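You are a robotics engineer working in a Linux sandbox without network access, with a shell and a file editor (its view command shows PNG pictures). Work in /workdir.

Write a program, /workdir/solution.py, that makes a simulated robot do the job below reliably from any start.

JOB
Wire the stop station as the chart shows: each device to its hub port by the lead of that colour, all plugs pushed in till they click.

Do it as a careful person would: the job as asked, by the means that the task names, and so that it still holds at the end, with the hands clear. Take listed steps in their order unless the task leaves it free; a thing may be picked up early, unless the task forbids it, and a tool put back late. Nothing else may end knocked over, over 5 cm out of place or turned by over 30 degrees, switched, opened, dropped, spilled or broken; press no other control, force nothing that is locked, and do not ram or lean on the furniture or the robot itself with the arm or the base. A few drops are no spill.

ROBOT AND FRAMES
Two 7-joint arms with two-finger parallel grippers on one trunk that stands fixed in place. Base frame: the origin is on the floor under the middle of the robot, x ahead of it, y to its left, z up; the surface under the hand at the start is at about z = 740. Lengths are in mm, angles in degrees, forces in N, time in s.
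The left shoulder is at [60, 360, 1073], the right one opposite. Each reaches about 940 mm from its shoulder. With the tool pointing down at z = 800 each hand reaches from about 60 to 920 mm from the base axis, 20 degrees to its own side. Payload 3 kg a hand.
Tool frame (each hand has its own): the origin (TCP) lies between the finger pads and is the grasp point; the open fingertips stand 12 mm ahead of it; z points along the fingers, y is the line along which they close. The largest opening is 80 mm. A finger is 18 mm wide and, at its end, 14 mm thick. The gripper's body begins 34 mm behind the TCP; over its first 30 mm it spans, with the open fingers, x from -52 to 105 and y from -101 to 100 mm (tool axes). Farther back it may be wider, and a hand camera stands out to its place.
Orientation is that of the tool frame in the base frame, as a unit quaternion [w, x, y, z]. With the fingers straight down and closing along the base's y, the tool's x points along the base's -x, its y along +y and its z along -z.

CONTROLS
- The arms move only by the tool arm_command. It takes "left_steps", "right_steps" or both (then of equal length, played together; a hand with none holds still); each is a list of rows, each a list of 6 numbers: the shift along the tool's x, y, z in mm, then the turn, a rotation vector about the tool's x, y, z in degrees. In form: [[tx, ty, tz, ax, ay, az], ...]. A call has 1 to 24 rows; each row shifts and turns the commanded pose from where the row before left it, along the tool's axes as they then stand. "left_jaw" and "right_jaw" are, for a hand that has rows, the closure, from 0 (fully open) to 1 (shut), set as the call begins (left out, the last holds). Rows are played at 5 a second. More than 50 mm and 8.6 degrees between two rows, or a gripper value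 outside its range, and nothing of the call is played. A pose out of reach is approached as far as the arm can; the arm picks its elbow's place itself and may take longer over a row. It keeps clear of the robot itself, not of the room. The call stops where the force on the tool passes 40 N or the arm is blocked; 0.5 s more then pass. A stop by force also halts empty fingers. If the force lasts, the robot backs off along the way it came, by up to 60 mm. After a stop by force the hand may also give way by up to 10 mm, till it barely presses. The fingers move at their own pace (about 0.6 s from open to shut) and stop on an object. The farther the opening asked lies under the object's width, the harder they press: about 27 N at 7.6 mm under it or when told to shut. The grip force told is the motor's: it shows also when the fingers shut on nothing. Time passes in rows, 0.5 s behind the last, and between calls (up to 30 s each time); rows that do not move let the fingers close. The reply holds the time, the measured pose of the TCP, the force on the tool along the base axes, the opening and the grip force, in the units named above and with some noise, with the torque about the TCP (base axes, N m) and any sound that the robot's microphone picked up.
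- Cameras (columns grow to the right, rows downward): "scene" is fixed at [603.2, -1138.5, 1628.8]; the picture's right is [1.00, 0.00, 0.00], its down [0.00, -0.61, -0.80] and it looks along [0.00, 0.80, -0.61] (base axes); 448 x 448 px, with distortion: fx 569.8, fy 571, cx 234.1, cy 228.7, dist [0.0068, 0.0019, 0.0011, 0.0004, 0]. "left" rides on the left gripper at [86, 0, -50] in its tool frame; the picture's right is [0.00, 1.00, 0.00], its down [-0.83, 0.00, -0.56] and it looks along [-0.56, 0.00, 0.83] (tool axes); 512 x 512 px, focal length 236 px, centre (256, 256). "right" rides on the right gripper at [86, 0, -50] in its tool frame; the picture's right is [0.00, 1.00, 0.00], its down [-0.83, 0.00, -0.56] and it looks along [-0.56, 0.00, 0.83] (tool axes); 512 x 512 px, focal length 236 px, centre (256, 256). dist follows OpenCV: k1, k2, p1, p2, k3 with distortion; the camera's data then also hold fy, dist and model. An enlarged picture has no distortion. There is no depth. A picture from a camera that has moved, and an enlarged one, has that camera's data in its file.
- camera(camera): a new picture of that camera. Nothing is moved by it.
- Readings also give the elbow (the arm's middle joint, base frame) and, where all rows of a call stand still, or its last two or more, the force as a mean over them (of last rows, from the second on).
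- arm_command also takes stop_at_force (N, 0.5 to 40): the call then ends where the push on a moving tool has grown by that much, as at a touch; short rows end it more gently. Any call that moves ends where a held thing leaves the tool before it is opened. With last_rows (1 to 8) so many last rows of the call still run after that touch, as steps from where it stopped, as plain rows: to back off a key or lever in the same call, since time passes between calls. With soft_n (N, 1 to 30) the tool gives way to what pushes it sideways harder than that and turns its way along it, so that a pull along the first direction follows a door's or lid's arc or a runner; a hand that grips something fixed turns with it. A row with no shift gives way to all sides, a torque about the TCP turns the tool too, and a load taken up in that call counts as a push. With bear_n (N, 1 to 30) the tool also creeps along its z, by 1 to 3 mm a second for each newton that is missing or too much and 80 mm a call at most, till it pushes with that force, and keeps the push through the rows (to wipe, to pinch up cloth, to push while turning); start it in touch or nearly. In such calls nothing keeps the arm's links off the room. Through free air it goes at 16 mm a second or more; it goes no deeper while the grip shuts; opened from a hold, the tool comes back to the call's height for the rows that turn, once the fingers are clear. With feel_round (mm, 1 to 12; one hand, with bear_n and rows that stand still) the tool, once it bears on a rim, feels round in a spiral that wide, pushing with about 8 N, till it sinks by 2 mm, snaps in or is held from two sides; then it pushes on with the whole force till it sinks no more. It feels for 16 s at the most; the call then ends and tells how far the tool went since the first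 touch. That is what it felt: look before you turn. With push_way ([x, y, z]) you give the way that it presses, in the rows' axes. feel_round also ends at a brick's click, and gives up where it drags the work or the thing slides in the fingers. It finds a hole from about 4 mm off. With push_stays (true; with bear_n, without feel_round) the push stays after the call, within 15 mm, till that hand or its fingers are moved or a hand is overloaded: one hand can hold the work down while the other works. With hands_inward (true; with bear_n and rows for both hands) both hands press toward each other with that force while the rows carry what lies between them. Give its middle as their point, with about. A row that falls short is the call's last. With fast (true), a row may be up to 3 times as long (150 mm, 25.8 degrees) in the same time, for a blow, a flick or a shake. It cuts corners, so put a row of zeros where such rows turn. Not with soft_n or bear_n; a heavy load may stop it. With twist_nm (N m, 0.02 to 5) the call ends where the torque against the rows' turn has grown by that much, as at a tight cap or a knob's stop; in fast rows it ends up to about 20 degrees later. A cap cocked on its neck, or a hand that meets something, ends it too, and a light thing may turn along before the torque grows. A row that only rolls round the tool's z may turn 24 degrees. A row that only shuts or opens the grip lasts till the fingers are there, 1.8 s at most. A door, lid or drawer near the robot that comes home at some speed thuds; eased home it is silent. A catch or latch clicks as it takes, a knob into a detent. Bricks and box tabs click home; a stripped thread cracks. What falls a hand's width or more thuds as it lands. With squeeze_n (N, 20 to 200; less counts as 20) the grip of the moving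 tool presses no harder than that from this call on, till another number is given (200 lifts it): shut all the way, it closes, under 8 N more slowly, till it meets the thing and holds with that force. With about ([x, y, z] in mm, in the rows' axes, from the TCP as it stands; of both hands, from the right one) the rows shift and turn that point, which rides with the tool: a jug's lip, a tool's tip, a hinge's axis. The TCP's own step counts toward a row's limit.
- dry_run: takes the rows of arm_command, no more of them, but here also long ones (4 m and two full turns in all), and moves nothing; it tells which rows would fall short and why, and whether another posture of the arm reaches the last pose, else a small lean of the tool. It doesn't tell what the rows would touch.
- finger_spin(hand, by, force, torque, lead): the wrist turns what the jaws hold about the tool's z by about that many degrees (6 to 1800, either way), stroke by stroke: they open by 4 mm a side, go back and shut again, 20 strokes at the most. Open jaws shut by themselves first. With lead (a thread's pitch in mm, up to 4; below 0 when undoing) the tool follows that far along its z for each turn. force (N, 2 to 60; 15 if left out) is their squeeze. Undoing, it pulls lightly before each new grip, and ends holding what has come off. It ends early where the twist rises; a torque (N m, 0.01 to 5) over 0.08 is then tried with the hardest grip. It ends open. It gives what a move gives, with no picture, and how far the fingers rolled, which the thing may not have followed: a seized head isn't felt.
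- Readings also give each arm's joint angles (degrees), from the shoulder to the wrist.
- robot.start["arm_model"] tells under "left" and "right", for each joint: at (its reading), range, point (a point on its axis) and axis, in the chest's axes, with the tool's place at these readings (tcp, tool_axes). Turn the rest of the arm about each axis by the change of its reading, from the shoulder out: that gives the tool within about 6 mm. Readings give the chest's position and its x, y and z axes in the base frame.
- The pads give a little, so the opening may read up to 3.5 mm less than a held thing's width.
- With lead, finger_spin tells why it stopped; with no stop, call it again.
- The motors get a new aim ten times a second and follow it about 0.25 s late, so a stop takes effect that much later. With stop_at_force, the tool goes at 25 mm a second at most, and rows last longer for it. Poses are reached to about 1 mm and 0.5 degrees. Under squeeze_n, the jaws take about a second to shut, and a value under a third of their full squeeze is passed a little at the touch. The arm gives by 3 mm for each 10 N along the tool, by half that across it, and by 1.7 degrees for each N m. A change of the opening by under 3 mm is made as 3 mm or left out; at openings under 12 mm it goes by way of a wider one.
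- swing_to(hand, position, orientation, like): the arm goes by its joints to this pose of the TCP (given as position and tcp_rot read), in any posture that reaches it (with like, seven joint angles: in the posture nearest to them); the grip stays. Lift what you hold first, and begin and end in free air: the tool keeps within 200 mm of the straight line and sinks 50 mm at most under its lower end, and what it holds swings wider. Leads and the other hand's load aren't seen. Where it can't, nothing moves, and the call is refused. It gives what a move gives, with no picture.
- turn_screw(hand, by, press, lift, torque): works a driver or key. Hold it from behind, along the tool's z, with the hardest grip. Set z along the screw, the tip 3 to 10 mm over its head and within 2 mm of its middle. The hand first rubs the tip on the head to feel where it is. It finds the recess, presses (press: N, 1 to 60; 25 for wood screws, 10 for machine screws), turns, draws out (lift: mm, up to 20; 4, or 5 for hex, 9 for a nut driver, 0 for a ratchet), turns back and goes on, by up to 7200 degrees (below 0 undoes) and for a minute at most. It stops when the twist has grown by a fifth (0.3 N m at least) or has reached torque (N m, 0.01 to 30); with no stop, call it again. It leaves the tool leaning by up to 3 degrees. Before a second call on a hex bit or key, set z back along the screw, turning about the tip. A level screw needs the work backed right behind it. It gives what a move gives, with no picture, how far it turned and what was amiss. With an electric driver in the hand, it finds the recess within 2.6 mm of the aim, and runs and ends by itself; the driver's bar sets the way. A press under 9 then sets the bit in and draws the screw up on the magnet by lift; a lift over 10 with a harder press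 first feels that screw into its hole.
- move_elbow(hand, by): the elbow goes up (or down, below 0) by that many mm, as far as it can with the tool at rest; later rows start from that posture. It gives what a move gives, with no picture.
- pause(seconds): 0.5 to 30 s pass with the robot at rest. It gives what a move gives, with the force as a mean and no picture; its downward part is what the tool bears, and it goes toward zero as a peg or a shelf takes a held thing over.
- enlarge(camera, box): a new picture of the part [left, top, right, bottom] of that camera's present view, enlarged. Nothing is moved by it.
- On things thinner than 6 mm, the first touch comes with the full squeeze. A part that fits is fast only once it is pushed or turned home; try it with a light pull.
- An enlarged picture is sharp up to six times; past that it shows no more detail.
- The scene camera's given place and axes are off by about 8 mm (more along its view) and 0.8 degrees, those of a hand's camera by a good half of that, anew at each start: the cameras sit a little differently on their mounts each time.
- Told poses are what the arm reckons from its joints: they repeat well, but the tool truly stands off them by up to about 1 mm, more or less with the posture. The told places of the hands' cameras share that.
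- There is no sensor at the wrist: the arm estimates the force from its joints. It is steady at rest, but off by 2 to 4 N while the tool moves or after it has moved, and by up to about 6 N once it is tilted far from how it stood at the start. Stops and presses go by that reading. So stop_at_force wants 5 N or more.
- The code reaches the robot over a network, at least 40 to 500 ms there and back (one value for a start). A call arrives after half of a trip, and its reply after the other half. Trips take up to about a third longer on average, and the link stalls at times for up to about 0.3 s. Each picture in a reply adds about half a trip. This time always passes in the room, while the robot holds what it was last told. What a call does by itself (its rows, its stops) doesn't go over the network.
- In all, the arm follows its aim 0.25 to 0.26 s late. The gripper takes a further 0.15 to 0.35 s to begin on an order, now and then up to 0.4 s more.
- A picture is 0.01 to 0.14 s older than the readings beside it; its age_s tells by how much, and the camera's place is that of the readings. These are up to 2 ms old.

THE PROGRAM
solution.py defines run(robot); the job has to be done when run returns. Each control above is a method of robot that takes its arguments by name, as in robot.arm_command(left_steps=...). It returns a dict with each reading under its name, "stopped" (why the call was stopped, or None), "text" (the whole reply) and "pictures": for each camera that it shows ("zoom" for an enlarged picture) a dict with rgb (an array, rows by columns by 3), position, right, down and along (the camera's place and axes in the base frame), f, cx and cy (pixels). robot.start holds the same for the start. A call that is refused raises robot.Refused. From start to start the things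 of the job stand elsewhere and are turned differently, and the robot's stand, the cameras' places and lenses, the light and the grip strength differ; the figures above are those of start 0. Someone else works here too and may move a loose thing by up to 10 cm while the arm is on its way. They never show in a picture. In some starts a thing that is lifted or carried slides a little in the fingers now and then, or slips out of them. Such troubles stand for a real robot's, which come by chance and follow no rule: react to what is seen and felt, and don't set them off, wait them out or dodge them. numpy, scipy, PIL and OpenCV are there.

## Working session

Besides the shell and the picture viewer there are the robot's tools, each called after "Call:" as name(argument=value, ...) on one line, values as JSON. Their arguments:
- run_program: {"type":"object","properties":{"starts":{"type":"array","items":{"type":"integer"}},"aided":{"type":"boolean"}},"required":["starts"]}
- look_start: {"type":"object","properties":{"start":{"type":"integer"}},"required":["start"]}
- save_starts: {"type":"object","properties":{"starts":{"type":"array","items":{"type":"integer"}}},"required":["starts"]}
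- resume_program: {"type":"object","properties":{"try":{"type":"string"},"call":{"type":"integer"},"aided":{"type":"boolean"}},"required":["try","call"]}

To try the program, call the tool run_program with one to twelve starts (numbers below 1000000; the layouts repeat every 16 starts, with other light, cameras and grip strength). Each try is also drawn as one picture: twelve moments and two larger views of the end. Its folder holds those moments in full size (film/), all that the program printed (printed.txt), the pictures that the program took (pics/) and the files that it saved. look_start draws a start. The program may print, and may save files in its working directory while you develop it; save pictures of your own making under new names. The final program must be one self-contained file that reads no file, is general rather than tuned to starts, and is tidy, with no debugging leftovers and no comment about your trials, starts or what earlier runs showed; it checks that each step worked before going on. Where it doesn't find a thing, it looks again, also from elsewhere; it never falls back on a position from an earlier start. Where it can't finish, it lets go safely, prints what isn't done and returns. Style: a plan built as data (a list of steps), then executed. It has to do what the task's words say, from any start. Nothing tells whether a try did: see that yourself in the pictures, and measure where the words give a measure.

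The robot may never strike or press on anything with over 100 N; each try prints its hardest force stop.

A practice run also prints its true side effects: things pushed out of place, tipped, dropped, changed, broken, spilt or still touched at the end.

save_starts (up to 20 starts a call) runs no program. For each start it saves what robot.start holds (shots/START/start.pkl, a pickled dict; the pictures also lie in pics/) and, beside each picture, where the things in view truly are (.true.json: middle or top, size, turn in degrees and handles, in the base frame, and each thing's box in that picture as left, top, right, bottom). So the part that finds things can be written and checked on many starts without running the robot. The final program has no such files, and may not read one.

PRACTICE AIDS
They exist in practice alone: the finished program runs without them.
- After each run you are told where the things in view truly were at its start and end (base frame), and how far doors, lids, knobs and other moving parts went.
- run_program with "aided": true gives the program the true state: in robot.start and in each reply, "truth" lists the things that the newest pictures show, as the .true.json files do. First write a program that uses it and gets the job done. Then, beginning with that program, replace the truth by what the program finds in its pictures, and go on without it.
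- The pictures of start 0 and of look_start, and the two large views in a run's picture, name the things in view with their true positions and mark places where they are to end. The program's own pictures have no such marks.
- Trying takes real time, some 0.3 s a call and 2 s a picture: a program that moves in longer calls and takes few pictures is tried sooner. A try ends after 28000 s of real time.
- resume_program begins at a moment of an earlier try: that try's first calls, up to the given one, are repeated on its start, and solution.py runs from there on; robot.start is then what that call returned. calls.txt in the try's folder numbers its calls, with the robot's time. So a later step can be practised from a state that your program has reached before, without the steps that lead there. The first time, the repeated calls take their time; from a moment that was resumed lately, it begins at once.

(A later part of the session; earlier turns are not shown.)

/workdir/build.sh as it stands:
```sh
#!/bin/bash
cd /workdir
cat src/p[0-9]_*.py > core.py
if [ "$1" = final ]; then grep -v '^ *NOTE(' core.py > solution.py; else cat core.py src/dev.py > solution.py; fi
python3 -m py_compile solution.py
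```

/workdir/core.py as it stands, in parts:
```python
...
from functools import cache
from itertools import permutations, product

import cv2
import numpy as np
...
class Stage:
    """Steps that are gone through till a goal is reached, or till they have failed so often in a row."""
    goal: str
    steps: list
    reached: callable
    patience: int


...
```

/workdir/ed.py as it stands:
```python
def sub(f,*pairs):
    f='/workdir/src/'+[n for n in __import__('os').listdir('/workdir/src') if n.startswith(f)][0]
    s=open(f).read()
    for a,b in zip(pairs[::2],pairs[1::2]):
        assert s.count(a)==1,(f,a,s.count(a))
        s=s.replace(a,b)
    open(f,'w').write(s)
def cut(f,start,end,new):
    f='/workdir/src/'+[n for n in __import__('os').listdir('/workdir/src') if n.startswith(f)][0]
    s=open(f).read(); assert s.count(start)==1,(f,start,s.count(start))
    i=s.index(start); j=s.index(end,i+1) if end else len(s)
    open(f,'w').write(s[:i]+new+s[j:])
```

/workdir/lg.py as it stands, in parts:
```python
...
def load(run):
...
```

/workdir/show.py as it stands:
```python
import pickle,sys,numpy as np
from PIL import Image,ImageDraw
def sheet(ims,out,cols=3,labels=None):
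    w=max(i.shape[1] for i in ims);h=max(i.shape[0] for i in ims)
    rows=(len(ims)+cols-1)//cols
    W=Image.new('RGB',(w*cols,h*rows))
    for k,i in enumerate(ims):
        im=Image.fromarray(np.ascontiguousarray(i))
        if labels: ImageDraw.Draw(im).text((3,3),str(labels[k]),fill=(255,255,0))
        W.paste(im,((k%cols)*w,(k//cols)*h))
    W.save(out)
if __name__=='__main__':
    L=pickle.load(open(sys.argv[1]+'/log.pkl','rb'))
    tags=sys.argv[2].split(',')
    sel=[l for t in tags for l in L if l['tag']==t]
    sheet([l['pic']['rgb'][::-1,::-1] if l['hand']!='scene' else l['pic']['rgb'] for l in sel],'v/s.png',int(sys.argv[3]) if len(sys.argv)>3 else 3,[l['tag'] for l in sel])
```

View /workdir/v/s.png

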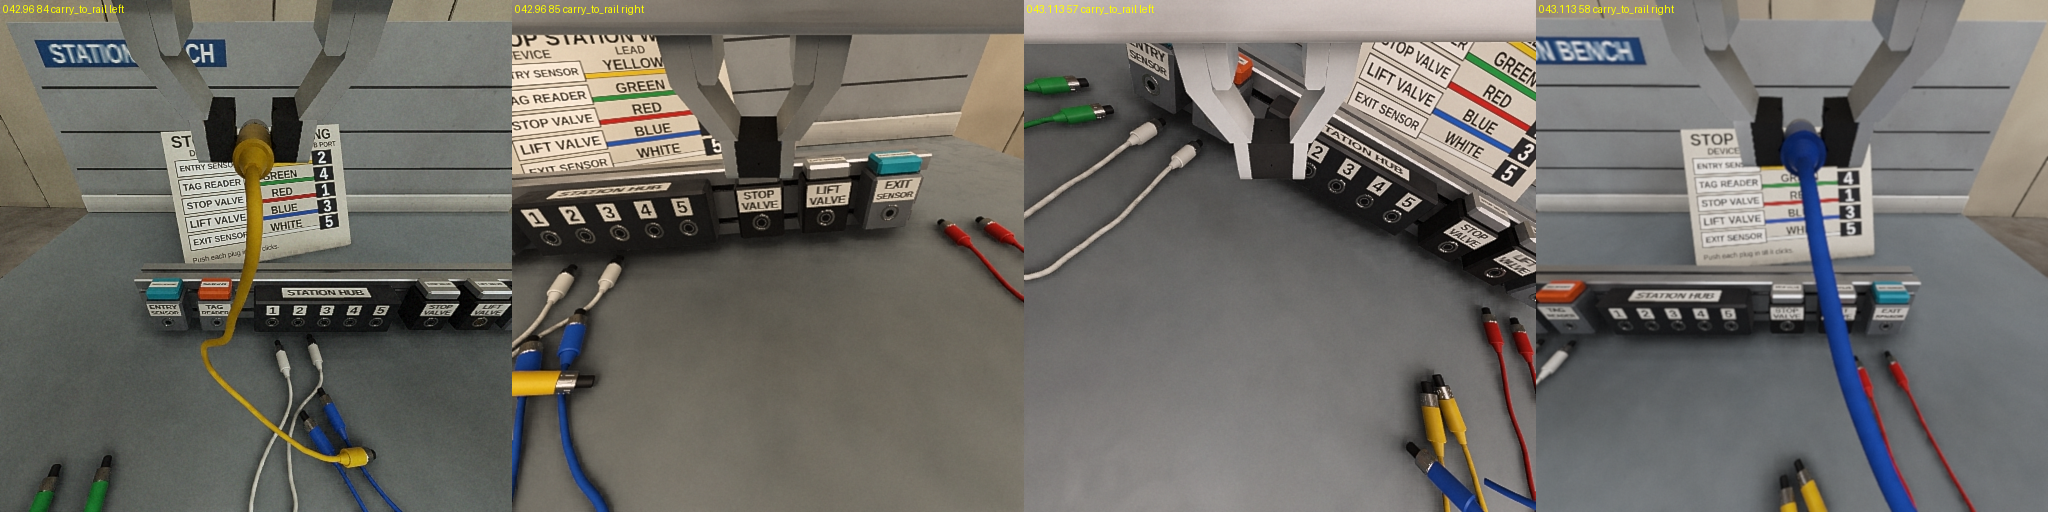

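Call:
save_starts(starts=[300,301,302,303,304,305,306,307,308,309,310,311,312,313,314,315,316,317,318,319])

```text
shots/300: start.pkl, pics/000_scene.true.json, pics/000_right.true.json, pics/000_left.true.json
shots/301: start.pkl, pics/000_scene.true.json, pics/000_right.true.json, pics/000_left.true.json
shots/302: start.pkl, pics/000_scene.true.json, pics/000_right.true.json, pics/000_left.true.json
shots/303: start.pkl, pics/000_scene.true.json, pics/000_right.true.json, pics/000_left.true.json
shots/304: start.pkl, pics/000_scene.true.json, pics/000_right.true.json, pics/000_left.true.json
shots/305: start.pkl, pics/000_scene.true.json, pics/000_right.true.json, pics/000_left.true.json
shots/306: start.pkl, pics/000_scene.true.json, pics/000_right.true.json, pics/000_left.true.json
shots/307: start.pkl, pics/000_scene.true.json, pics/000_right.true.json, pics/000_left.true.json
shots/308: start.pkl, pics/000_scene.true.json, pics/000_right.true.json, pics/000_left.true.json
shots/309: start.pkl, pics/000_scene.true.json, pics/000_right.true.json, pics/000_left.true.json
shots/310: start.pkl, pics/000_scene.true.json, pics/000_right.true.json, pics/000_left.true.json
shots/311: start.pkl, pics/000_scene.true.json, pics/000_right.true.json, pics/000_left.true.json
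shots/312: start.pkl, pics/000_scene.true.json, pics/000_right.true.json, pics/000_left.true.json
shots/313: start.pkl, pics/000_scene.true.json, pics/000_right.true.json, pics/000_left.true.json
shots/314: start.pkl, pics/000_scene.true.json, pics/000_right.true.json, pics/000_left.true.json
shots/315: start.pkl, pics/000_scene.true.json, pics/000_right.true.json, pics/000_left.true.json
shots/316: start.pkl, pics/000_scene.true.json, pics/000_right.true.json, pics/000_left.true.json
shots/317: start.pkl, pics/000_scene.true.json, pics/000_right.true.json, pics/000_left.true.json
shots/318: start.pkl, pics/000_scene.true.json, pics/000_right.true.json, pics/000_left.true.json
shots/319: start.pkl, pics/000_scene.true.json, pics/000_right.true.json, pics/000_left.true.json
```

Call:
save_starts(starts=[320,321,322,323,324,325,326,327,328,329,330,331,332,333,334,335,336,337,338,339])

```text
shots/320: start.pkl, pics/000_scene.true.json, pics/000_right.true.json, pics/000_left.true.json
shots/321: start.pkl, pics/000_scene.true.json, pics/000_right.true.json, pics/000_left.true.json
shots/322: start.pkl, pics/000_scene.true.json, pics/000_right.true.json, pics/000_left.true.json
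shots/323: start.pkl, pics/000_scene.true.json, pics/000_right.true.json, pics/000_left.true.json
shots/324: start.pkl, pics/000_scene.true.json, pics/000_right.true.json, pics/000_left.true.json
shots/325: start.pkl, pics/000_scene.true.json, pics/000_right.true.json, pics/000_left.true.json
shots/326: start.pkl, pics/000_scene.true.json, pics/000_right.true.json, pics/000_left.true.json
shots/327: start.pkl, pics/000_scene.true.json, pics/000_right.true.json, pics/000_left.true.json
shots/328: start.pkl, pics/000_scene.true.json, pics/000_right.true.json, pics/000_left.true.json
shots/329: start.pkl, pics/000_scene.true.json, pics/000_right.true.json, pics/000_left.true.json
shots/330: start.pkl, pics/000_scene.true.json, pics/000_right.true.json, pics/000_left.true.json
shots/331: start.pkl, pics/000_scene.true.json, pics/000_right.true.json, pics/000_left.true.json
shots/332: start.pkl, pics/000_scene.true.json, pics/000_right.true.json, pics/000_left.true.json
shots/333: start.pkl, pics/000_scene.true.json, pics/000_right.true.json, pics/000_left.true.json
shots/334: start.pkl, pics/000_scene.true.json, pics/000_right.true.json, pics/000_left.true.json
shots/335: start.pkl, pics/000_scene.true.json, pics/000_right.true.json, pics/000_left.true.json
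shots/336: start.pkl, pics/000_scene.true.json, pics/000_right.true.json, pics/000_left.true.json
shots/337: start.pkl, pics/000_scene.true.json, pics/000_right.true.json, pics/000_left.true.json
shots/338: start.pkl, pics/000_scene.true.json, pics/000_right.true.json, pics/000_left.true.json
shots/339: start.pkl, pics/000_scene.true.json, pics/000_right.true.json, pics/000_left.true.json
```

Call:
save_starts(starts=[340,341,342,343,344,345,346,347,348,349,350,351,352,353,354,355,356,357,358,359])

```text
shots/340: start.pkl, pics/000_scene.true.json, pics/000_right.true.json, pics/000_left.true.json
shots/341: start.pkl, pics/000_scene.true.json, pics/000_right.true.json, pics/000_left.true.json
shots/342: start.pkl, pics/000_scene.true.json, pics/000_right.true.json, pics/000_left.true.json
shots/343: start.pkl, pics/000_scene.true.json, pics/000_right.true.json, pics/000_left.true.json
shots/344: start.pkl, pics/000_scene.true.json, pics/000_right.true.json, pics/000_left.true.json
shots/345: start.pkl, pics/000_scene.true.json, pics/000_right.true.json, pics/000_left.true.json
shots/346: start.pkl, pics/000_scene.true.json, pics/000_right.true.json, pics/000_left.true.json
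shots/347: start.pkl, pics/000_scene.true.json, pics/000_right.true.json, pics/000_left.true.json
shots/348: start.pkl, pics/000_scene.true.json, pics/000_right.true.json, pics/000_left.true.json
shots/349: start.pkl, pics/000_scene.true.json, pics/000_right.true.json, pics/000_left.true.json
shots/350: start.pkl, pics/000_scene.true.json, pics/000_right.true.json, pics/000_left.true.json
shots/351: start.pkl, pics/000_scene.true.json, pics/000_right.true.json, pics/000_left.true.json
shots/352: start.pkl, pics/000_scene.true.json, pics/000_right.true.json, pics/000_left.true.json
shots/353: start.pkl, pics/000_scene.true.json, pics/000_right.true.json, pics/000_left.true.json
shots/354: start.pkl, pics/000_scene.true.json, pics/000_right.true.json, pics/000_left.true.json
shots/355: start.pkl, pics/000_scene.true.json, pics/000_right.true.json, pics/000_left.true.json
shots/356: start.pkl, pics/000_scene.true.json, pics/000_right.true.json, pics/000_left.true.json
shots/357: start.pkl, pics/000_scene.true.json, pics/000_right.true.json, pics/000_left.true.json
shots/358: start.pkl, pics/000_scene.true.json, pics/000_right.true.json, pics/000_left.true.json
shots/359: start.pkl, pics/000_scene.true.json, pics/000_right.true.json, pics/000_left.true.json
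```

Call:
save_starts(starts=[360,361,362,363,364,365,366,367,368,369,370,371,372,373,374,375,376,377,378,379])

```text
shots/360: start.pkl, pics/000_scene.true.json, pics/000_right.true.json, pics/000_left.true.json
shots/361: start.pkl, pics/000_scene.true.json, pics/000_right.true.json, pics/000_left.true.json
shots/362: start.pkl, pics/000_scene.true.json, pics/000_right.true.json, pics/000_left.true.json
shots/363: start.pkl, pics/000_scene.true.json, pics/000_right.true.json, pics/000_left.true.json
shots/364: start.pkl, pics/000_scene.true.json, pics/000_right.true.json, pics/000_left.true.json
shots/365: start.pkl, pics/000_scene.true.json, pics/000_right.true.json, pics/000_left.true.json
shots/366: start.pkl, pics/000_scene.true.json, pics/000_right.true.json, pics/000_left.true.json
shots/367: start.pkl, pics/000_scene.true.json, pics/000_right.true.json, pics/000_left.true.json
shots/368: start.pkl, pics/000_scene.true.json, pics/000_right.true.json, pics/000_left.true.json
shots/369: start.pkl, pics/000_scene.true.json, pics/000_right.true.json, pics/000_left.true.json
shots/370: start.pkl, pics/000_scene.true.json, pics/000_right.true.json, pics/000_left.true.json
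shots/371: start.pkl, pics/000_scene.true.json, pics/000_right.true.json, pics/000_left.true.json
shots/372: start.pkl, pics/000_scene.true.json, pics/000_right.true.json, pics/000_left.true.json
shots/373: start.pkl, pics/000_scene.true.json, pics/000_right.true.json, pics/000_left.true.json
shots/374: start.pkl, pics/000_scene.true.json, pics/000_right.true.json, pics/000_left.true.json
shots/375: start.pkl, pics/000_scene.true.json, pics/000_right.true.json, pics/000_left.true.json
shots/376: start.pkl, pics/000_scene.true.json, pics/000_right.true.json, pics/000_left.true.json
shots/377: start.pkl, pics/000_scene.true.json, pics/000_right.true.json, pics/000_left.true.json
shots/378: start.pkl, pics/000_scene.true.json, pics/000_right.true.json, pics/000_left.true.json
shots/379: start.pkl, pics/000_scene.true.json, pics/000_right.true.json, pics/000_left.true.json
```

Call:
save_starts(starts=[380,381,382,383,384,385,386,387,388,389,390,391,392,393,394,395,396,397,398,399])

```text
shots/380: start.pkl, pics/000_scene.true.json, pics/000_right.true.json, pics/000_left.true.json
shots/381: start.pkl, pics/000_scene.true.json, pics/000_right.true.json, pics/000_left.true.json
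shots/382: start.pkl, pics/000_scene.true.json, pics/000_right.true.json, pics/000_left.true.json
shots/383: start.pkl, pics/000_scene.true.json, pics/000_right.true.json, pics/000_left.true.json
shots/384: start.pkl, pics/000_scene.true.json, pics/000_right.true.json, pics/000_left.true.json
shots/385: start.pkl, pics/000_scene.true.json, pics/000_right.true.json, pics/000_left.true.json
shots/386: start.pkl, pics/000_scene.true.json, pics/000_right.true.json, pics/000_left.true.json
shots/387: start.pkl, pics/000_scene.true.json, pics/000_right.true.json, pics/000_left.true.json
shots/388: start.pkl, pics/000_scene.true.json, pics/000_right.true.json, pics/000_left.true.json
shots/389: start.pkl, pics/000_scene.true.json, pics/000_right.true.json, pics/000_left.true.json
shots/390: start.pkl, pics/000_scene.true.json, pics/000_right.true.json, pics/000_left.true.json
shots/391: start.pkl, pics/000_scene.true.json, pics/000_right.true.json, pics/000_left.true.json
shots/392: start.pkl, pics/000_scene.true.json, pics/000_right.true.json, pics/000_left.true.json
shots/393: start.pkl, pics/000_scene.true.json, pics/000_right.true.json, pics/000_left.true.json
shots/394: start.pkl, pics/000_scene.true.json, pics/000_right.true.json, pics/000_left.true.json
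shots/395: start.pkl, pics/000_scene.true.json, pics/000_right.true.json, pics/000_left.true.json
shots/396: start.pkl, pics/000_scene.true.json, pics/000_right.true.json, pics/000_left.true.json
shots/397: start.pkl, pics/000_scene.true.json, pics/000_right.true.json, pics/000_left.true.json
shots/398: start.pkl, pics/000_scene.true.json, pics/000_right.true.json, pics/000_left.true.json
shots/399: start.pkl, pics/000_scene.true.json, pics/000_right.true.json, pics/000_left.true.json
```

```bash
cd /workdir && cat > t53.py <<'E'
import pickle,numpy as np,cv2,glob
from show import sheet
rows=[]
for n in range(300,400):
    s=pickle.load(open(f'shots/{n}/start.pkl','rb'))
    for h in('left','right'):
        im=np.asarray(s['pictures'][h]['rgb'],np.float32)
        p=im[20:200,100:412].reshape(-1,3); med=np.median(p,0)
        g=im.mean(-1); noise=1.48*np.median(np.abs(g-cv2.medianBlur(g,5))[20:200,100:412])
        # sharpness: at the finger edges
        gx=np.hypot(cv2.Sobel(g,cv2.CV_32F,1,0),cv2.Sobel(g,cv2.CV_32F,0,1)); gb=cv2.GaussianBlur(g,(0,0),2); gy=np.hypot(cv2.Sobel(gb,cv2.CV_32F,1,0),cv2.Sobel(gb,cv2.CV_32F,0,1))
        sharp=np.percentile(gx[330:],99)/np.percentile(gy[330:],99)
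        rows.append((n,h=='left',med.mean(),med[0]/med[2],med[1]/np.sqrt(med[0]*med[2]),noise/med.mean()*100,sharp,(im.max(-1)>250).mean()*100,s['pictures'][h]['f']))
R=np.array(rows,float)
np.set_printoptions(precision=2,suppress=True,linewidth=200)
for i,name in enumerate(['bright','r/b','g','noise%','sharp','clip%','f'],2):
    o=np.argsort(R[:,i]); print(name,np.percentile(R[:,i],[0,10,50,90,100]),'low',[(int(R[j,0]),int(R[j,0])%16) for j in o[:3]],'high',[(int(R[j,0]),int(R[j,0])%16) for j in o[::-1][:3]])
E
python3 t53.py; df -h /workdir | tail -1
```

```text
bright [ 82.67  94.63 111.83 132.7  150.33] low [(377, 9), (322, 2), (310, 6)] high [(313, 9), (396, 12), (326, 6)]
r/b [0.78 0.86 0.96 1.07 1.21] low [(303, 15), (346, 10), (371, 3)] high [(328, 8), (329, 9), (380, 12)]
g [0.97 1.   1.02 1.05 1.07] low [(366, 14), (331, 11), (342, 6)] high [(390, 6), (300, 12), (378, 10)]
noise% [0.33 0.46 0.98 1.71 2.29] low [(396, 12), (309, 5), (348, 12)] high [(300, 12), (373, 5), (352, 0)]
sharp [2.03 2.28 3.04 4.16 5.08] low [(346, 10), (375, 7), (347, 11)] high [(324, 4), (377, 9), (306, 2)]
clip% [0.   0.   0.02 1.13 7.51] low [(300, 12), (300, 12), (305, 1)] high [(326, 6), (357, 5), (328, 8)]
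f [236.4 236.4 236.4 236.4 236.4] low [(300, 12), (300, 12), (301, 13)] high [(399, 15), (399, 15), (398, 14)]
/dev/vda        252G   18G   64G  22% /
```

```bash
cd /workdir && cat > /tmp/e.py <<'E'
from ed import *
sub('p0','from itertools import permutations, product\n','from itertools import permutations, product\nfrom typing import Callable\n')
sub('p6','reached: callable','reached: Callable')
E
cp /tmp/e.py e_tmp.py && python3 e_tmp.py && ./build.sh && echo built
```

```text
built
```

Call:
run_program(starts=[377,322,313,326,303,346,328,300,373,375,366,352], aided=false)

```text
start 377: the program ran to its end; ended at 780 s after 307 calls; force stops 0; side effects: none; picture: runs/049_start377/film.png
truly, at the start (base frame, mm): yellow lead middle [622.0, -119.0, 743.0]; yellow plug middle [729.0, -62.0, 747.0], turned -74.0 degrees; yellow plug middle [743.0, -112.0, 747.0], turned -74.0 degrees; green lead middle [474.0, 316.0, 743.0]; green plug middle [578.0, 378.0, 747.0], turned -72.0 degrees; green plug middle [594.0, 328.0, 747.0], turned -72.0 degrees; red lead middle [629.0, -366.0, 743.0]; red plug middle [715.0, -282.0, 747.0], turned -58.0 degrees; red plug middle [742.0, -326.0, 747.0], turned -58.0 degrees; blue lead middle [545.0, 102.0, 743.0]; blue plug middle [654.0, 154.0, 747.0], turned -78.0 degrees; blue plug middle [665.0, 103.0, 747.0], turned -78.0 degrees; white lead middle [552.0, 210.0, 743.0]; white plug middle [667.0, 244.0, 747.0], turned -86.0 degrees; white plug middle [671.0, 192.0, 747.0], turned -86.0 degrees
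truly, at the end (base frame, mm): yellow lead middle [673.0, 219.0, 770.0]; yellow plug middle [776.0, 324.0, 786.0], turned 88.0 degrees; yellow plug middle [775.0, 126.0, 786.0], turned -92.0 degrees; green lead middle [675.0, 152.0, 770.0]; green plug middle [776.0, 250.0, 785.0], turned -90.0 degrees; green plug middle [777.0, 45.0, 785.0], turned 90.0 degrees; red lead middle [707.0, 50.0, 783.0]; red plug middle [776.0, -80.0, 785.0], turned -90.0 degrees; red plug middle [777.0, 165.0, 785.0], turned 90.0 degrees; blue lead middle [681.0, -39.0, 766.0]; blue plug middle [776.0, 85.0, 786.0], turned 87.0 degrees; blue plug middle [776.0, -155.0, 785.0], turned -91.0 degrees; white lead middle [679.0, -110.0, 767.0]; white plug middle [776.0, 4.0, 786.0], turned -89.0 degrees; white plug middle [776.0, -230.0, 785.0], turned 93.0 degrees; wiring chart middle [1080.0, 114.0, 873.0], turned -109.0 degrees
Trouble: stopped in row 11 (left hand): the force on the tool changed by as much as was asked; the commanded pose now lies on the row's line, as far along as the tool got.
All leads are plugged in as the chart shows.

start 322: the program ran to its end; ended at 889 s after 364 calls; force stops 0; side effects: none; picture: runs/049_start322/film.png
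truly, at the start (base frame, mm): yellow lead middle [516.0, 15.0, 747.0]; yellow plug middle [640.0, 13.0, 748.0], turned -103.0 degrees; yellow plug middle [620.0, -42.0, 750.0], turned -104.0 degrees; green lead middle [472.0, 472.0, 743.0]; green plug middle [593.0, 475.0, 747.0], turned -101.0 degrees; green plug middle [583.0, 424.0, 747.0], turned -101.0 degrees; red lead middle [609.0, -75.0, 743.0]; red plug middle [723.0, -115.0, 747.0], turned -125.0 degrees; red plug middle [693.0, -158.0, 747.0], turned -125.0 degrees; blue lead middle [542.0, 40.0, 743.0]; blue plug middle [625.0, 127.0, 747.0], turned -59.0 degrees; blue plug middle [655.0, 84.0, 747.0], turned -55.0 degrees; white lead middle [610.0, 318.0, 743.0]; white plug middle [696.0, 403.0, 747.0], turned -58.0 degrees; white plug middle [724.0, 358.0, 747.0], turned -58.0 degrees
truly, at the end (base frame, mm): yellow lead middle [622.0, 279.0, 767.0]; yellow plug middle [727.0, 375.0, 785.0], turned -90.0 degrees; yellow plug middle [727.0, 175.0, 785.0], turned 89.0 degrees; green lead middle [626.0, 196.0, 762.0]; green plug middle [726.0, 95.0, 785.0], turned 90.0 degrees; green plug middle [726.0, 300.0, 785.0], turned -90.0 degrees; red lead middle [647.0, 92.0, 773.0]; red plug middle [726.0, -30.0, 786.0], turned 89.0 degrees; red plug middle [727.0, 215.0, 785.0], turned -90.0 degrees; blue lead middle [660.0, 27.0, 766.0]; blue plug middle [727.0, 135.0, 785.0], turned -89.0 degrees; blue plug middle [726.0, -105.0, 785.0], turned 90.0 degrees; white lead middle [646.0, -51.0, 768.0]; white plug middle [726.0, -180.0, 786.0], turned 89.0 degrees; white plug middle [727.0, 55.0, 785.0], turned -88.0 degrees; wiring chart middle [1039.0, 198.0, 873.0], turned -108.0 degrees
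All leads are plugged in as the chart shows.

start 313: the program ran to its end; ended at 63 s after 56 calls; force stops 0; side effects: none; picture: runs/049_start313/film.png
truly, at the start (base frame, mm): yellow lead middle [622.0, -119.0, 743.0]; yellow plug middle [729.0, -62.0, 747.0], turned -74.0 degrees; yellow plug middle [743.0, -112.0, 747.0], turned -74.0 degrees; green lead middle [474.0, 316.0, 743.0]; green plug middle [578.0, 378.0, 747.0], turned -72.0 degrees; green plug middle [594.0, 328.0, 747.0], turned -72.0 degrees; red lead middle [628.0, -366.0, 743.0]; red plug middle [715.0, -282.0, 747.0], turned -58.0 degrees; red plug middle [742.0, -326.0, 747.0], turned -58.0 degrees; blue lead middle [545.0, 102.0, 743.0]; blue plug middle [654.0, 153.0, 747.0], turned -78.0 degrees; blue plug middle [665.0, 103.0, 747.0], turned -78.0 degrees; white lead middle [552.0, 210.0, 743.0]; white plug middle [668.0, 243.0, 747.0], turned -86.0 degrees; white plug middle [671.0, 192.0, 747.0], turned -86.0 degrees
truly, at the end (base frame, mm): yellow lead middle [622.0, -119.0, 743.0]; yellow plug middle [729.0, -62.0, 747.0], turned -74.0 degrees; yellow plug middle [743.0, -112.0, 747.0], turned -74.0 degrees; green lead middle [474.0, 316.0, 743.0]; green plug middle [578.0, 378.0, 747.0], turned -72.0 degrees; green plug middle [594.0, 328.0, 747.0], turned -72.0 degrees; red lead middle [628.0, -366.0, 743.0]; red plug middle [715.0, -282.0, 747.0], turned -58.0 degrees; red plug middle [742.0, -326.0, 747.0], turned -58.0 degrees; blue lead middle [545.0, 102.0, 743.0]; white lead middle [552.0, 210.0, 743.0]; white plug middle [668.0, 243.0, 747.0], turned -86.0 degrees; white plug middle [671.0, 192.0, 747.0], turned -86.0 degrees
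Trouble: the chart cannot be read.
Trouble: the chart cannot be read.
Not done: reading the chart.

start 326: the program ran to its end; ended at 751 s after 319 calls; force stops 0; side effects: none; picture: runs/049_start326/film.png
truly, at the start (base frame, mm): yellow lead middle [487.0, -214.0, 743.0]; yellow plug middle [605.0, -190.0, 747.0], turned -91.0 degrees; yellow plug middle [604.0, -242.0, 747.0], turned -91.0 degrees; green lead middle [620.0, 398.0, 743.0]; green plug middle [740.0, 379.0, 747.0], turned -111.0 degrees; green plug middle [721.0, 331.0, 747.0], turned -111.0 degrees; red lead middle [596.0, -331.0, 743.0]; red plug middle [714.0, -305.0, 747.0], turned -90.0 degrees; red plug middle [714.0, -357.0, 747.0], turned -90.0 degrees; blue lead middle [601.0, 19.0, 743.0]; blue plug middle [721.0, 16.0, 747.0], turned -104.0 degrees; blue plug middle [709.0, -34.0, 747.0], turned -104.0 degrees; white lead middle [560.0, 181.0, 743.0]; white plug middle [679.0, 166.0, 747.0], turned -110.0 degrees; white plug middle [662.0, 117.0, 747.0], turned -110.0 degrees
truly, at the end (base frame, mm): yellow lead middle [623.0, 170.0, 765.0]; yellow plug middle [727.0, 275.0, 785.0], turned 90.0 degrees; yellow plug middle [727.0, 75.0, 785.0], turned -90.0 degrees; green lead middle [625.0, 103.0, 768.0]; green plug middle [727.0, 200.0, 785.0], turned -90.0 degrees; green plug middle [727.0, -5.0, 785.0], turned 92.0 degrees; red lead middle [632.0, -11.0, 767.0]; red plug middle [727.0, 115.0, 785.0], turned 89.0 degrees; red plug middle [726.0, -130.0, 785.0], turned -91.0 degrees; blue lead middle [648.0, -84.0, 770.0]; blue plug middle [727.0, -205.0, 785.0], turned 90.0 degrees; blue plug middle [727.0, 35.0, 785.0], turned -90.0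 degrees; white lead middle [631.0, -157.0, 763.0]; white plug middle [727.0, -45.0, 785.0], turned -90.0 degrees; white plug middle [726.0, -280.0, 786.0], turned 93.0 degrees; wiring chart middle [1016.0, -31.0, 873.0], turned -73.0 degrees
All leads are plugged in as the chart shows.

start 303: the program ran to its end; ended at 840 s after 355 calls; force stops 0; side effects: none; picture: runs/049_start303/film.png
truly, at the start (base frame, mm): yellow lead middle [447.0, -105.0, 743.0]; yellow plug middle [565.0, -128.0, 747.0], turned -113.0 degrees; yellow plug middle [545.0, -175.0, 747.0], turned -113.0 degrees; green lead middle [621.0, 332.0, 743.0]; green plug middle [741.0, 314.0, 747.0], turned -111.0 degrees; green plug middle [722.0, 265.0, 747.0], turned -111.0 degrees; red lead middle [601.0, -409.0, 743.0]; red plug middle [676.0, -314.0, 747.0], turned -51.0 degrees; red plug middle [709.0, -355.0, 747.0], turned -51.0 degrees; blue lead middle [505.0, 6.0, 743.0]; blue plug middle [625.0, -10.0, 747.0], turned -110.0 degrees; blue plug middle [606.0, -60.0, 747.0], turned -111.0 degrees; white lead middle [520.0, 98.0, 743.0]; white plug middle [627.0, 147.0, 747.0], turned -75.0 degrees; white plug middle [634.0, 126.0, 747.0], turned -66.0 degrees
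truly, at the end (base frame, mm): yellow lead middle [646.0, 98.0, 772.0]; yellow plug middle [726.0, 225.0, 786.0], turned 89.0 degrees; yellow plug middle [727.0, 25.0, 785.0], turned -91.0 degrees; green lead middle [622.0, 44.0, 779.0]; green plug middle [727.0, -55.0, 785.0], turned 90.0 degrees; green plug middle [727.0, 150.0, 785.0], turned -90.0 degrees; red lead middle [635.0, -57.0, 765.0]; red plug middle [727.0, -180.0, 785.0], turned -90.0 degrees; red plug middle [726.0, 65.0, 785.0], turned 90.0 degrees; blue lead middle [631.0, -137.0, 763.0]; blue plug middle [727.0, -15.0, 785.0], turned -90.0 degrees; blue plug middle [726.0, -255.0, 785.0], turned 91.0 degrees; white lead middle [642.0, -196.0, 770.0]; white plug middle [726.0, -330.0, 786.0], turned -86.0 degrees; white plug middle [727.0, -95.0, 785.0], turned 90.0 degrees; wiring chart middle [1006.0, -112.0, 873.0], turned -93.0 degrees
Trouble: stopped in row 6 (left hand): the held thing left the tool; the commanded pose is now the measured one.
All leads are plugged in as the chart shows.

start 346: the program ran to its end; ended at 659 s after 287 calls; force stops 0; side effects: none; picture: runs/049_start346/film.png
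truly, at the start (base frame, mm): yellow lead middle [417.0, -81.0, 743.0]; yellow plug middle [536.0, -101.0, 747.0], turned -112.0 degrees; yellow plug middle [516.0, -149.0, 747.0], turned -112.0 degrees; green lead middle [571.0, 263.0, 743.0]; green plug middle [653.0, 352.0, 747.0], turned -55.0 degrees; green plug middle [683.0, 309.0, 747.0], turned -55.0 degrees; red lead middle [626.0, -446.0, 743.0]; red plug middle [734.0, -393.0, 747.0], turned -76.0 degrees; red plug middle [746.0, -443.0, 747.0], turned -76.0 degrees; blue lead middle [567.0, 44.0, 743.0]; blue plug middle [673.0, 89.0, 747.0], turned -70.0 degrees; blue plug middle [691.0, 40.0, 747.0], turned -70.0 degrees; white lead middle [406.0, 102.0, 742.0]; white plug middle [526.0, 94.0, 747.0], turned -106.0 degrees; white plug middle [512.0, 44.0, 747.0], turned -106.0 degrees
truly, at the end (base frame, mm): yellow lead middle [623.0, 130.0, 766.0]; yellow plug middle [726.0, 225.0, 785.0], turned -90.0 degrees; yellow plug middle [727.0, 25.0, 785.0], turned 90.0 degrees; green lead middle [624.0, 52.0, 766.0]; green plug middle [727.0, 150.0, 785.0], turned -90.0 degrees; green plug middle [727.0, -55.0, 785.0], turned 92.0 degrees; red lead middle [632.0, -61.0, 768.0]; red plug middle [726.0, 65.0, 786.0], turned 87.0 degrees; red plug middle [727.0, -180.0, 785.0], turned -90.0 degrees; blue lead middle [631.0, -135.0, 766.0]; blue plug middle [727.0, -15.0, 785.0], turned 46.0 degrees; blue plug middle [727.0, -255.0, 785.0], turned -90.0 degrees; white lead middle [629.0, -210.0, 766.0]; white plug middle [726.0, -95.0, 785.0], turned -89.0 degrees; white plug middle [727.0, -330.0, 785.0], turned 90.0 degrees
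All leads are plugged in as the chart shows.

start 328: the program ran to its end; ended at 829 s after 330 calls; force stops 0; side effects: none; picture: runs/049_start328/film.png
truly, at the start (base frame, mm): yellow lead middle [467.0, -164.0, 743.0]; yellow plug middle [550.0, -77.0, 747.0], turned -56.0 degrees; yellow plug middle [579.0, -120.0, 747.0], turned -56.0 degrees; green lead middle [449.0, 373.0, 743.0]; green plug middle [559.0, 323.0, 747.0], turned -127.0 degrees; green plug middle [528.0, 282.0, 747.0], turned -127.0 degrees; red lead middle [594.0, -237.0, 743.0]; red plug middle [711.0, -209.0, 747.0], turned -89.0 degrees; red plug middle [712.0, -261.0, 747.0], turned -89.0 degrees; blue lead middle [534.0, 31.0, 743.0]; blue plug middle [614.0, 121.0, 747.0], turned -55.0 degrees; blue plug middle [644.0, 78.0, 747.0], turned -54.0 degrees; white lead middle [495.0, 182.0, 743.0]; white plug middle [604.0, 234.0, 747.0], turned -77.0 degrees; white plug middle [616.0, 183.0, 747.0], turned -77.0 degrees
truly, at the end (base frame, mm): yellow lead middle [621.0, 179.0, 784.0]; yellow plug middle [726.0, 75.0, 786.0], turned -90.0 degrees; yellow plug middle [727.0, 275.0, 785.0], turned 90.0 degrees; green lead middle [626.0, 95.0, 764.0]; green plug middle [726.0, -5.0, 785.0], turned 90.0 degrees; green plug middle [726.0, 200.0, 786.0], turned -90.0 degrees; red lead middle [632.0, -12.0, 766.0]; red plug middle [727.0, 115.0, 785.0], turned 88.0 degrees; red plug middle [726.0, -130.0, 785.0], turned -90.0 degrees; blue lead middle [631.0, -89.0, 764.0]; blue plug middle [726.0, 35.0, 785.0], turned 88.0 degrees; blue plug middle [726.0, -205.0, 785.0], turned -90.0 degrees; white lead middle [629.0, -159.0, 768.0]; white plug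 middle [726.0, -45.0, 786.0], turned -89.0 degrees; white plug middle [726.0, -280.0, 785.0], turned 92.0 degrees
Trouble: the yellow lead has slipped out.
All leads are plugged in as the chart shows.

start 300: the program ran to its end; ended at 891 s after 324 calls; force stops 0; side effects: none; picture: runs/049_start300/film.png
truly, at the start (base frame, mm): yellow lead middle [575.0, -60.0, 745.0]; yellow plug middle [692.0, -91.0, 747.0], turned -117.0 degrees; yellow plug middle [668.0, -137.0, 747.0], turned -117.0 degrees; green lead middle [586.0, 333.0, 743.0]; green plug middle [684.0, 402.0, 747.0], turned -67.0 degrees; green plug middle [704.0, 354.0, 747.0], turned -67.0 degrees; red lead middle [647.0, -334.0, 743.0]; red plug middle [746.0, -266.0, 747.0], turned -68.0 degrees; red plug middle [766.0, -315.0, 747.0], turned -68.0 degrees; blue lead middle [658.0, -33.0, 743.0]; blue plug middle [748.0, 46.0, 747.0], turned -62.0 degrees; blue plug middle [774.0, 1.0, 747.0], turned -61.0 degrees; white lead middle [622.0, 236.0, 743.0]; white plug middle [739.0, 262.0, 747.0], turned -90.0 degrees; white plug middle [739.0, 210.0, 747.0], turned -90.0 degrees
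truly, at the end (base frame, mm): yellow lead middle [700.0, 150.0, 767.0]; yellow plug middle [777.0, 275.0, 785.0], turned 90.0 degrees; yellow plug middle [777.0, 75.0, 785.0], turned -91.0 degrees; green lead middle [674.0, 102.0, 766.0]; green plug middle [777.0, 200.0, 785.0], turned -89.0 degrees; green plug middle [776.0, -5.0, 786.0], turned 93.0 degrees; red lead middle [682.0, -11.0, 767.0]; red plug middle [776.0, 115.0, 786.0], turned 85.0 degrees; red plug middle [776.0, -130.0, 786.0], turned -91.0 degrees; blue lead middle [685.0, -84.0, 765.0]; blue plug middle [776.0, -205.0, 786.0], turned -89.0 degrees; blue plug middle [777.0, 35.0, 785.0], turned 91.0 degrees; white lead middle [679.0, -160.0, 765.0]; white plug middle [777.0, -45.0, 785.0], turned -90.0 degrees; white plug middle [776.0, -280.0, 785.0], turned 90.0 degrees
All leads are plugged in as the chart shows.

start 373: the program ran to its end; ended at 730 s after 309 calls; force stops 0; side effects: none; picture: runs/049_start373/film.png
truly, at the start (base frame, mm): yellow lead middle [471.0, -118.0, 743.0]; yellow plug middle [591.0, -127.0, 747.0], turned -107.0 degrees; yellow plug middle [576.0, -177.0, 747.0], turned -107.0 degrees; green lead middle [453.0, 253.0, 743.0]; green plug middle [573.0, 265.0, 747.0], turned -97.0 degrees; green plug middle [567.0, 213.0, 747.0], turned -97.0 degrees; red lead middle [568.0, -248.0, 743.0]; red plug middle [680.0, -290.0, 747.0], turned -123.0 degrees; red plug middle [652.0, -334.0, 747.0], turned -123.0 degrees; blue lead middle [513.0, 33.0, 743.0]; blue plug middle [621.0, -20.0, 747.0], turned -129.0 degrees; blue plug middle [588.0, -60.0, 747.0], turned -129.0 degrees; white lead middle [502.0, 135.0, 743.0]; white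 plug middle [620.0, 158.0, 747.0], turned -91.0 degrees; white plug middle [619.0, 106.0, 747.0], turned -91.0 degrees
truly, at the end (base frame, mm): yellow lead middle [622.0, 120.0, 769.0]; yellow plug middle [727.0, 225.0, 785.0], turned 90.0 degrees; yellow plug middle [727.0, 25.0, 785.0], turned -90.0 degrees; green lead middle [624.0, 53.0, 765.0]; green plug middle [727.0, 150.0, 785.0], turned -90.0 degrees; green plug middle [726.0, -55.0, 785.0], turned 92.0 degrees; red lead middle [632.0, -62.0, 767.0]; red plug middle [727.0, 65.0, 785.0], turned 89.0 degrees; red plug middle [727.0, -180.0, 785.0], turned -90.0 degrees; blue lead middle [633.0, -135.0, 762.0]; blue plug middle [726.0, -255.0, 785.0], turned 89.0 degrees; blue plug middle [726.0, -15.0, 785.0], turned -90.0 degrees; white lead middle [647.0, -209.0, 768.0]; white plug middle [726.0, -95.0, 785.0], turned 90.0 degrees; white plug middle [726.0, -330.0, 786.0], turned -92.0 degrees; wiring chart middle [998.0, -99.0, 873.0], turned -75.0 degrees
All leads are plugged in as the chart shows.

start 375: the program ran to its end; ended at 1015 s after 372 calls; force stops 0; side effects: none; picture: runs/049_start375/film.png
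truly, at the start (base frame, mm): yellow lead middle [490.0, -97.0, 743.0]; yellow plug middle [610.0, -86.0, 747.0], turned -97.0 degrees; yellow plug middle [603.0, -137.0, 747.0], turned -97.0 degrees; green lead middle [502.0, 263.0, 743.0]; green plug middle [601.0, 333.0, 747.0], turned -67.0 degrees; green plug middle [619.0, 286.0, 748.0], turned -65.0 degrees; red lead middle [550.0, -347.0, 743.0]; red plug middle [671.0, -349.0, 747.0], turned -103.0 degrees; red plug middle [659.0, -399.0, 747.0], turned -103.0 degrees; blue lead middle [578.0, 131.0, 743.0]; blue plug middle [695.0, 103.0, 747.0], turned -116.0 degrees; blue plug middle [672.0, 56.0, 747.0], turned -116.0 degrees; white lead middle [603.0, 220.0, 744.0]; white plug middle [722.0, 208.0, 747.0], turned -109.0 degrees; white plug middle [707.0, 158.0, 747.0], turned -109.0 degrees
truly, at the end (base frame, mm): yellow lead middle [639.0, 193.0, 773.0]; yellow plug middle [727.0, 275.0, 785.0], turned -93.0 degrees; yellow plug middle [727.0, 75.0, 785.0], turned -91.0 degrees; green lead middle [624.0, 102.0, 766.0]; green plug middle [727.0, 200.0, 785.0], turned -90.0 degrees; green plug middle [727.0, -5.0, 785.0], turned 90.0 degrees; red lead middle [632.0, -13.0, 766.0]; red plug middle [726.0, 115.0, 785.0], turned 92.0 degrees; red plug middle [727.0, -130.0, 785.0], turned -90.0 degrees; blue lead middle [635.0, -93.0, 762.0]; blue plug middle [726.0, -205.0, 785.0], turned 90.0 degrees; blue plug middle [727.0, 35.0, 785.0], turned -90.0 degrees; white lead middle [640.0, -149.0, 769.0]; white plug middle [726.0, -280.0, 785.0], turned 89.0 degrees; white plug middle [727.0, -45.0, 785.0], turned -91.0 degrees
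Trouble: the yellow lead was missed.
Trouble: stopped in row 16 (left hand): the force on the tool changed by as much as was asked; the commanded pose now lies on the row's line, as far along as the tool got.
All leads are plugged in as the chart shows.

start 366: the program ran to its end; ended at 791 s after 332 calls; force stops 0; side effects: none; picture: runs/049_start366/film.png
truly, at the start (base frame, mm): yellow lead middle [504.0, -206.0, 743.0]; yellow plug middle [616.0, -161.0, 747.0], turned -81.0 degrees; yellow plug middle [625.0, -213.0, 747.0], turned -81.0 degrees; green lead middle [474.0, 165.0, 743.0]; green plug middle [583.0, 217.0, 747.0], turned -77.0 degrees; green plug middle [595.0, 166.0, 747.0], turned -77.0 degrees; red lead middle [661.0, -498.0, 743.0]; red plug middle [762.0, -431.0, 747.0], turned -69.0 degrees; red plug middle [780.0, -480.0, 747.0], turned -69.0 degrees; blue lead middle [562.0, 8.0, 743.0]; blue plug middle [683.0, 7.0, 747.0], turned -103.0 degrees; blue plug middle [671.0, -43.0, 747.0], turned -103.0 degrees; white lead middle [560.0, 125.0, 743.0]; white plug middle [674.0, 172.0, 747.0], turned -89.0 degrees; white plug middle [675.0, 120.0, 747.0], turned -89.0 degrees
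truly, at the end (base frame, mm): yellow lead middle [699.0, 61.0, 774.0]; yellow plug middle [777.0, 175.0, 785.0], turned -90.0 degrees; yellow plug middle [776.0, -25.0, 785.0], turned 91.0 degrees; green lead middle [678.0, 3.0, 762.0]; green plug middle [777.0, 100.0, 785.0], turned -89.0 degrees; green plug middle [776.0, -105.0, 786.0], turned 91.0 degrees; red lead middle [682.0, -112.0, 768.0]; red plug middle [777.0, 15.0, 785.0], turned 91.0 degrees; red plug middle [776.0, -230.0, 785.0], turned -90.0 degrees; blue lead middle [681.0, -179.0, 766.0]; blue plug middle [777.0, -65.0, 785.0], turned -90.0 degrees; blue plug middle [776.0, -305.0, 785.0], turned 91.0 degrees; white lead middle [679.0, -265.0, 766.0]; white plug middle [777.0, -145.0, 785.0], turned -90.0 degrees; white plug middle [776.0, -380.0, 786.0], turned 113.0 degrees; wiring chart middle [1056.0, -201.0, 873.0], turned -85.0 degrees
All leads are plugged in as the chart shows.

start 352: the program ran to its end; ended at 861 s after 337 calls; force stops 0; side effects: none; picture: runs/049_start352/film.png
truly, at the start (base frame, mm): yellow lead middle [609.0, -226.0, 743.0]; yellow plug middle [724.0, -191.0, 747.0], turned -86.0 degrees; yellow plug middle [728.0, -243.0, 747.0], turned -86.0 degrees; green lead middle [442.0, 309.0, 743.0]; green plug middle [555.0, 351.0, 747.0], turned -82.0 degrees; green plug middle [562.0, 299.0, 747.0], turned -82.0 degrees; red lead middle [630.0, -397.0, 743.0]; red plug middle [748.0, -374.0, 747.0], turned -91.0 degrees; red plug middle [747.0, -426.0, 747.0], turned -91.0 degrees; blue lead middle [528.0, -24.0, 743.0]; blue plug middle [607.0, 67.0, 747.0], turned -54.0 degrees; blue plug middle [638.0, 25.0, 747.0],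 turned -53.0 degrees; white lead middle [607.0, 101.0, 743.0]; white plug middle [708.0, 100.0, 747.0], turned -79.0 degrees; white plug middle [718.0, 49.0, 747.0], turned -79.0 degrees
truly, at the end (base frame, mm): yellow lead middle [651.0, 163.0, 767.0]; yellow plug middle [727.0, 275.0, 785.0], turned -89.0 degrees; yellow plug middle [727.0, 75.0, 785.0], turned 90.0 degrees; green lead middle [624.0, 103.0, 766.0]; green plug middle [727.0, 200.0, 785.0], turned -90.0 degrees; green plug middle [726.0, -5.0, 786.0], turned 93.0 degrees; red lead middle [633.0, -11.0, 769.0]; red plug middle [726.0, 115.0, 786.0], turned 86.0 degrees; red plug middle [727.0, -130.0, 785.0], turned -90.0 degrees; blue lead middle [636.0, -84.0, 761.0]; blue plug middle [726.0, -205.0, 785.0], turned -91.0 degrees; blue plug middle [727.0, 35.0, 785.0], turned 90.0 degrees; white lead middle [664.0, -151.0, 781.0]; white plug middle [727.0, -280.0, 785.0], turned 90.0 degrees; white plug middle [727.0, -45.0, 785.0], turned -90.0 degrees; wiring chart middle [1062.0, 119.0, 873.0], turned -73.0 degrees
All leads are plugged in as the chart shows.
```

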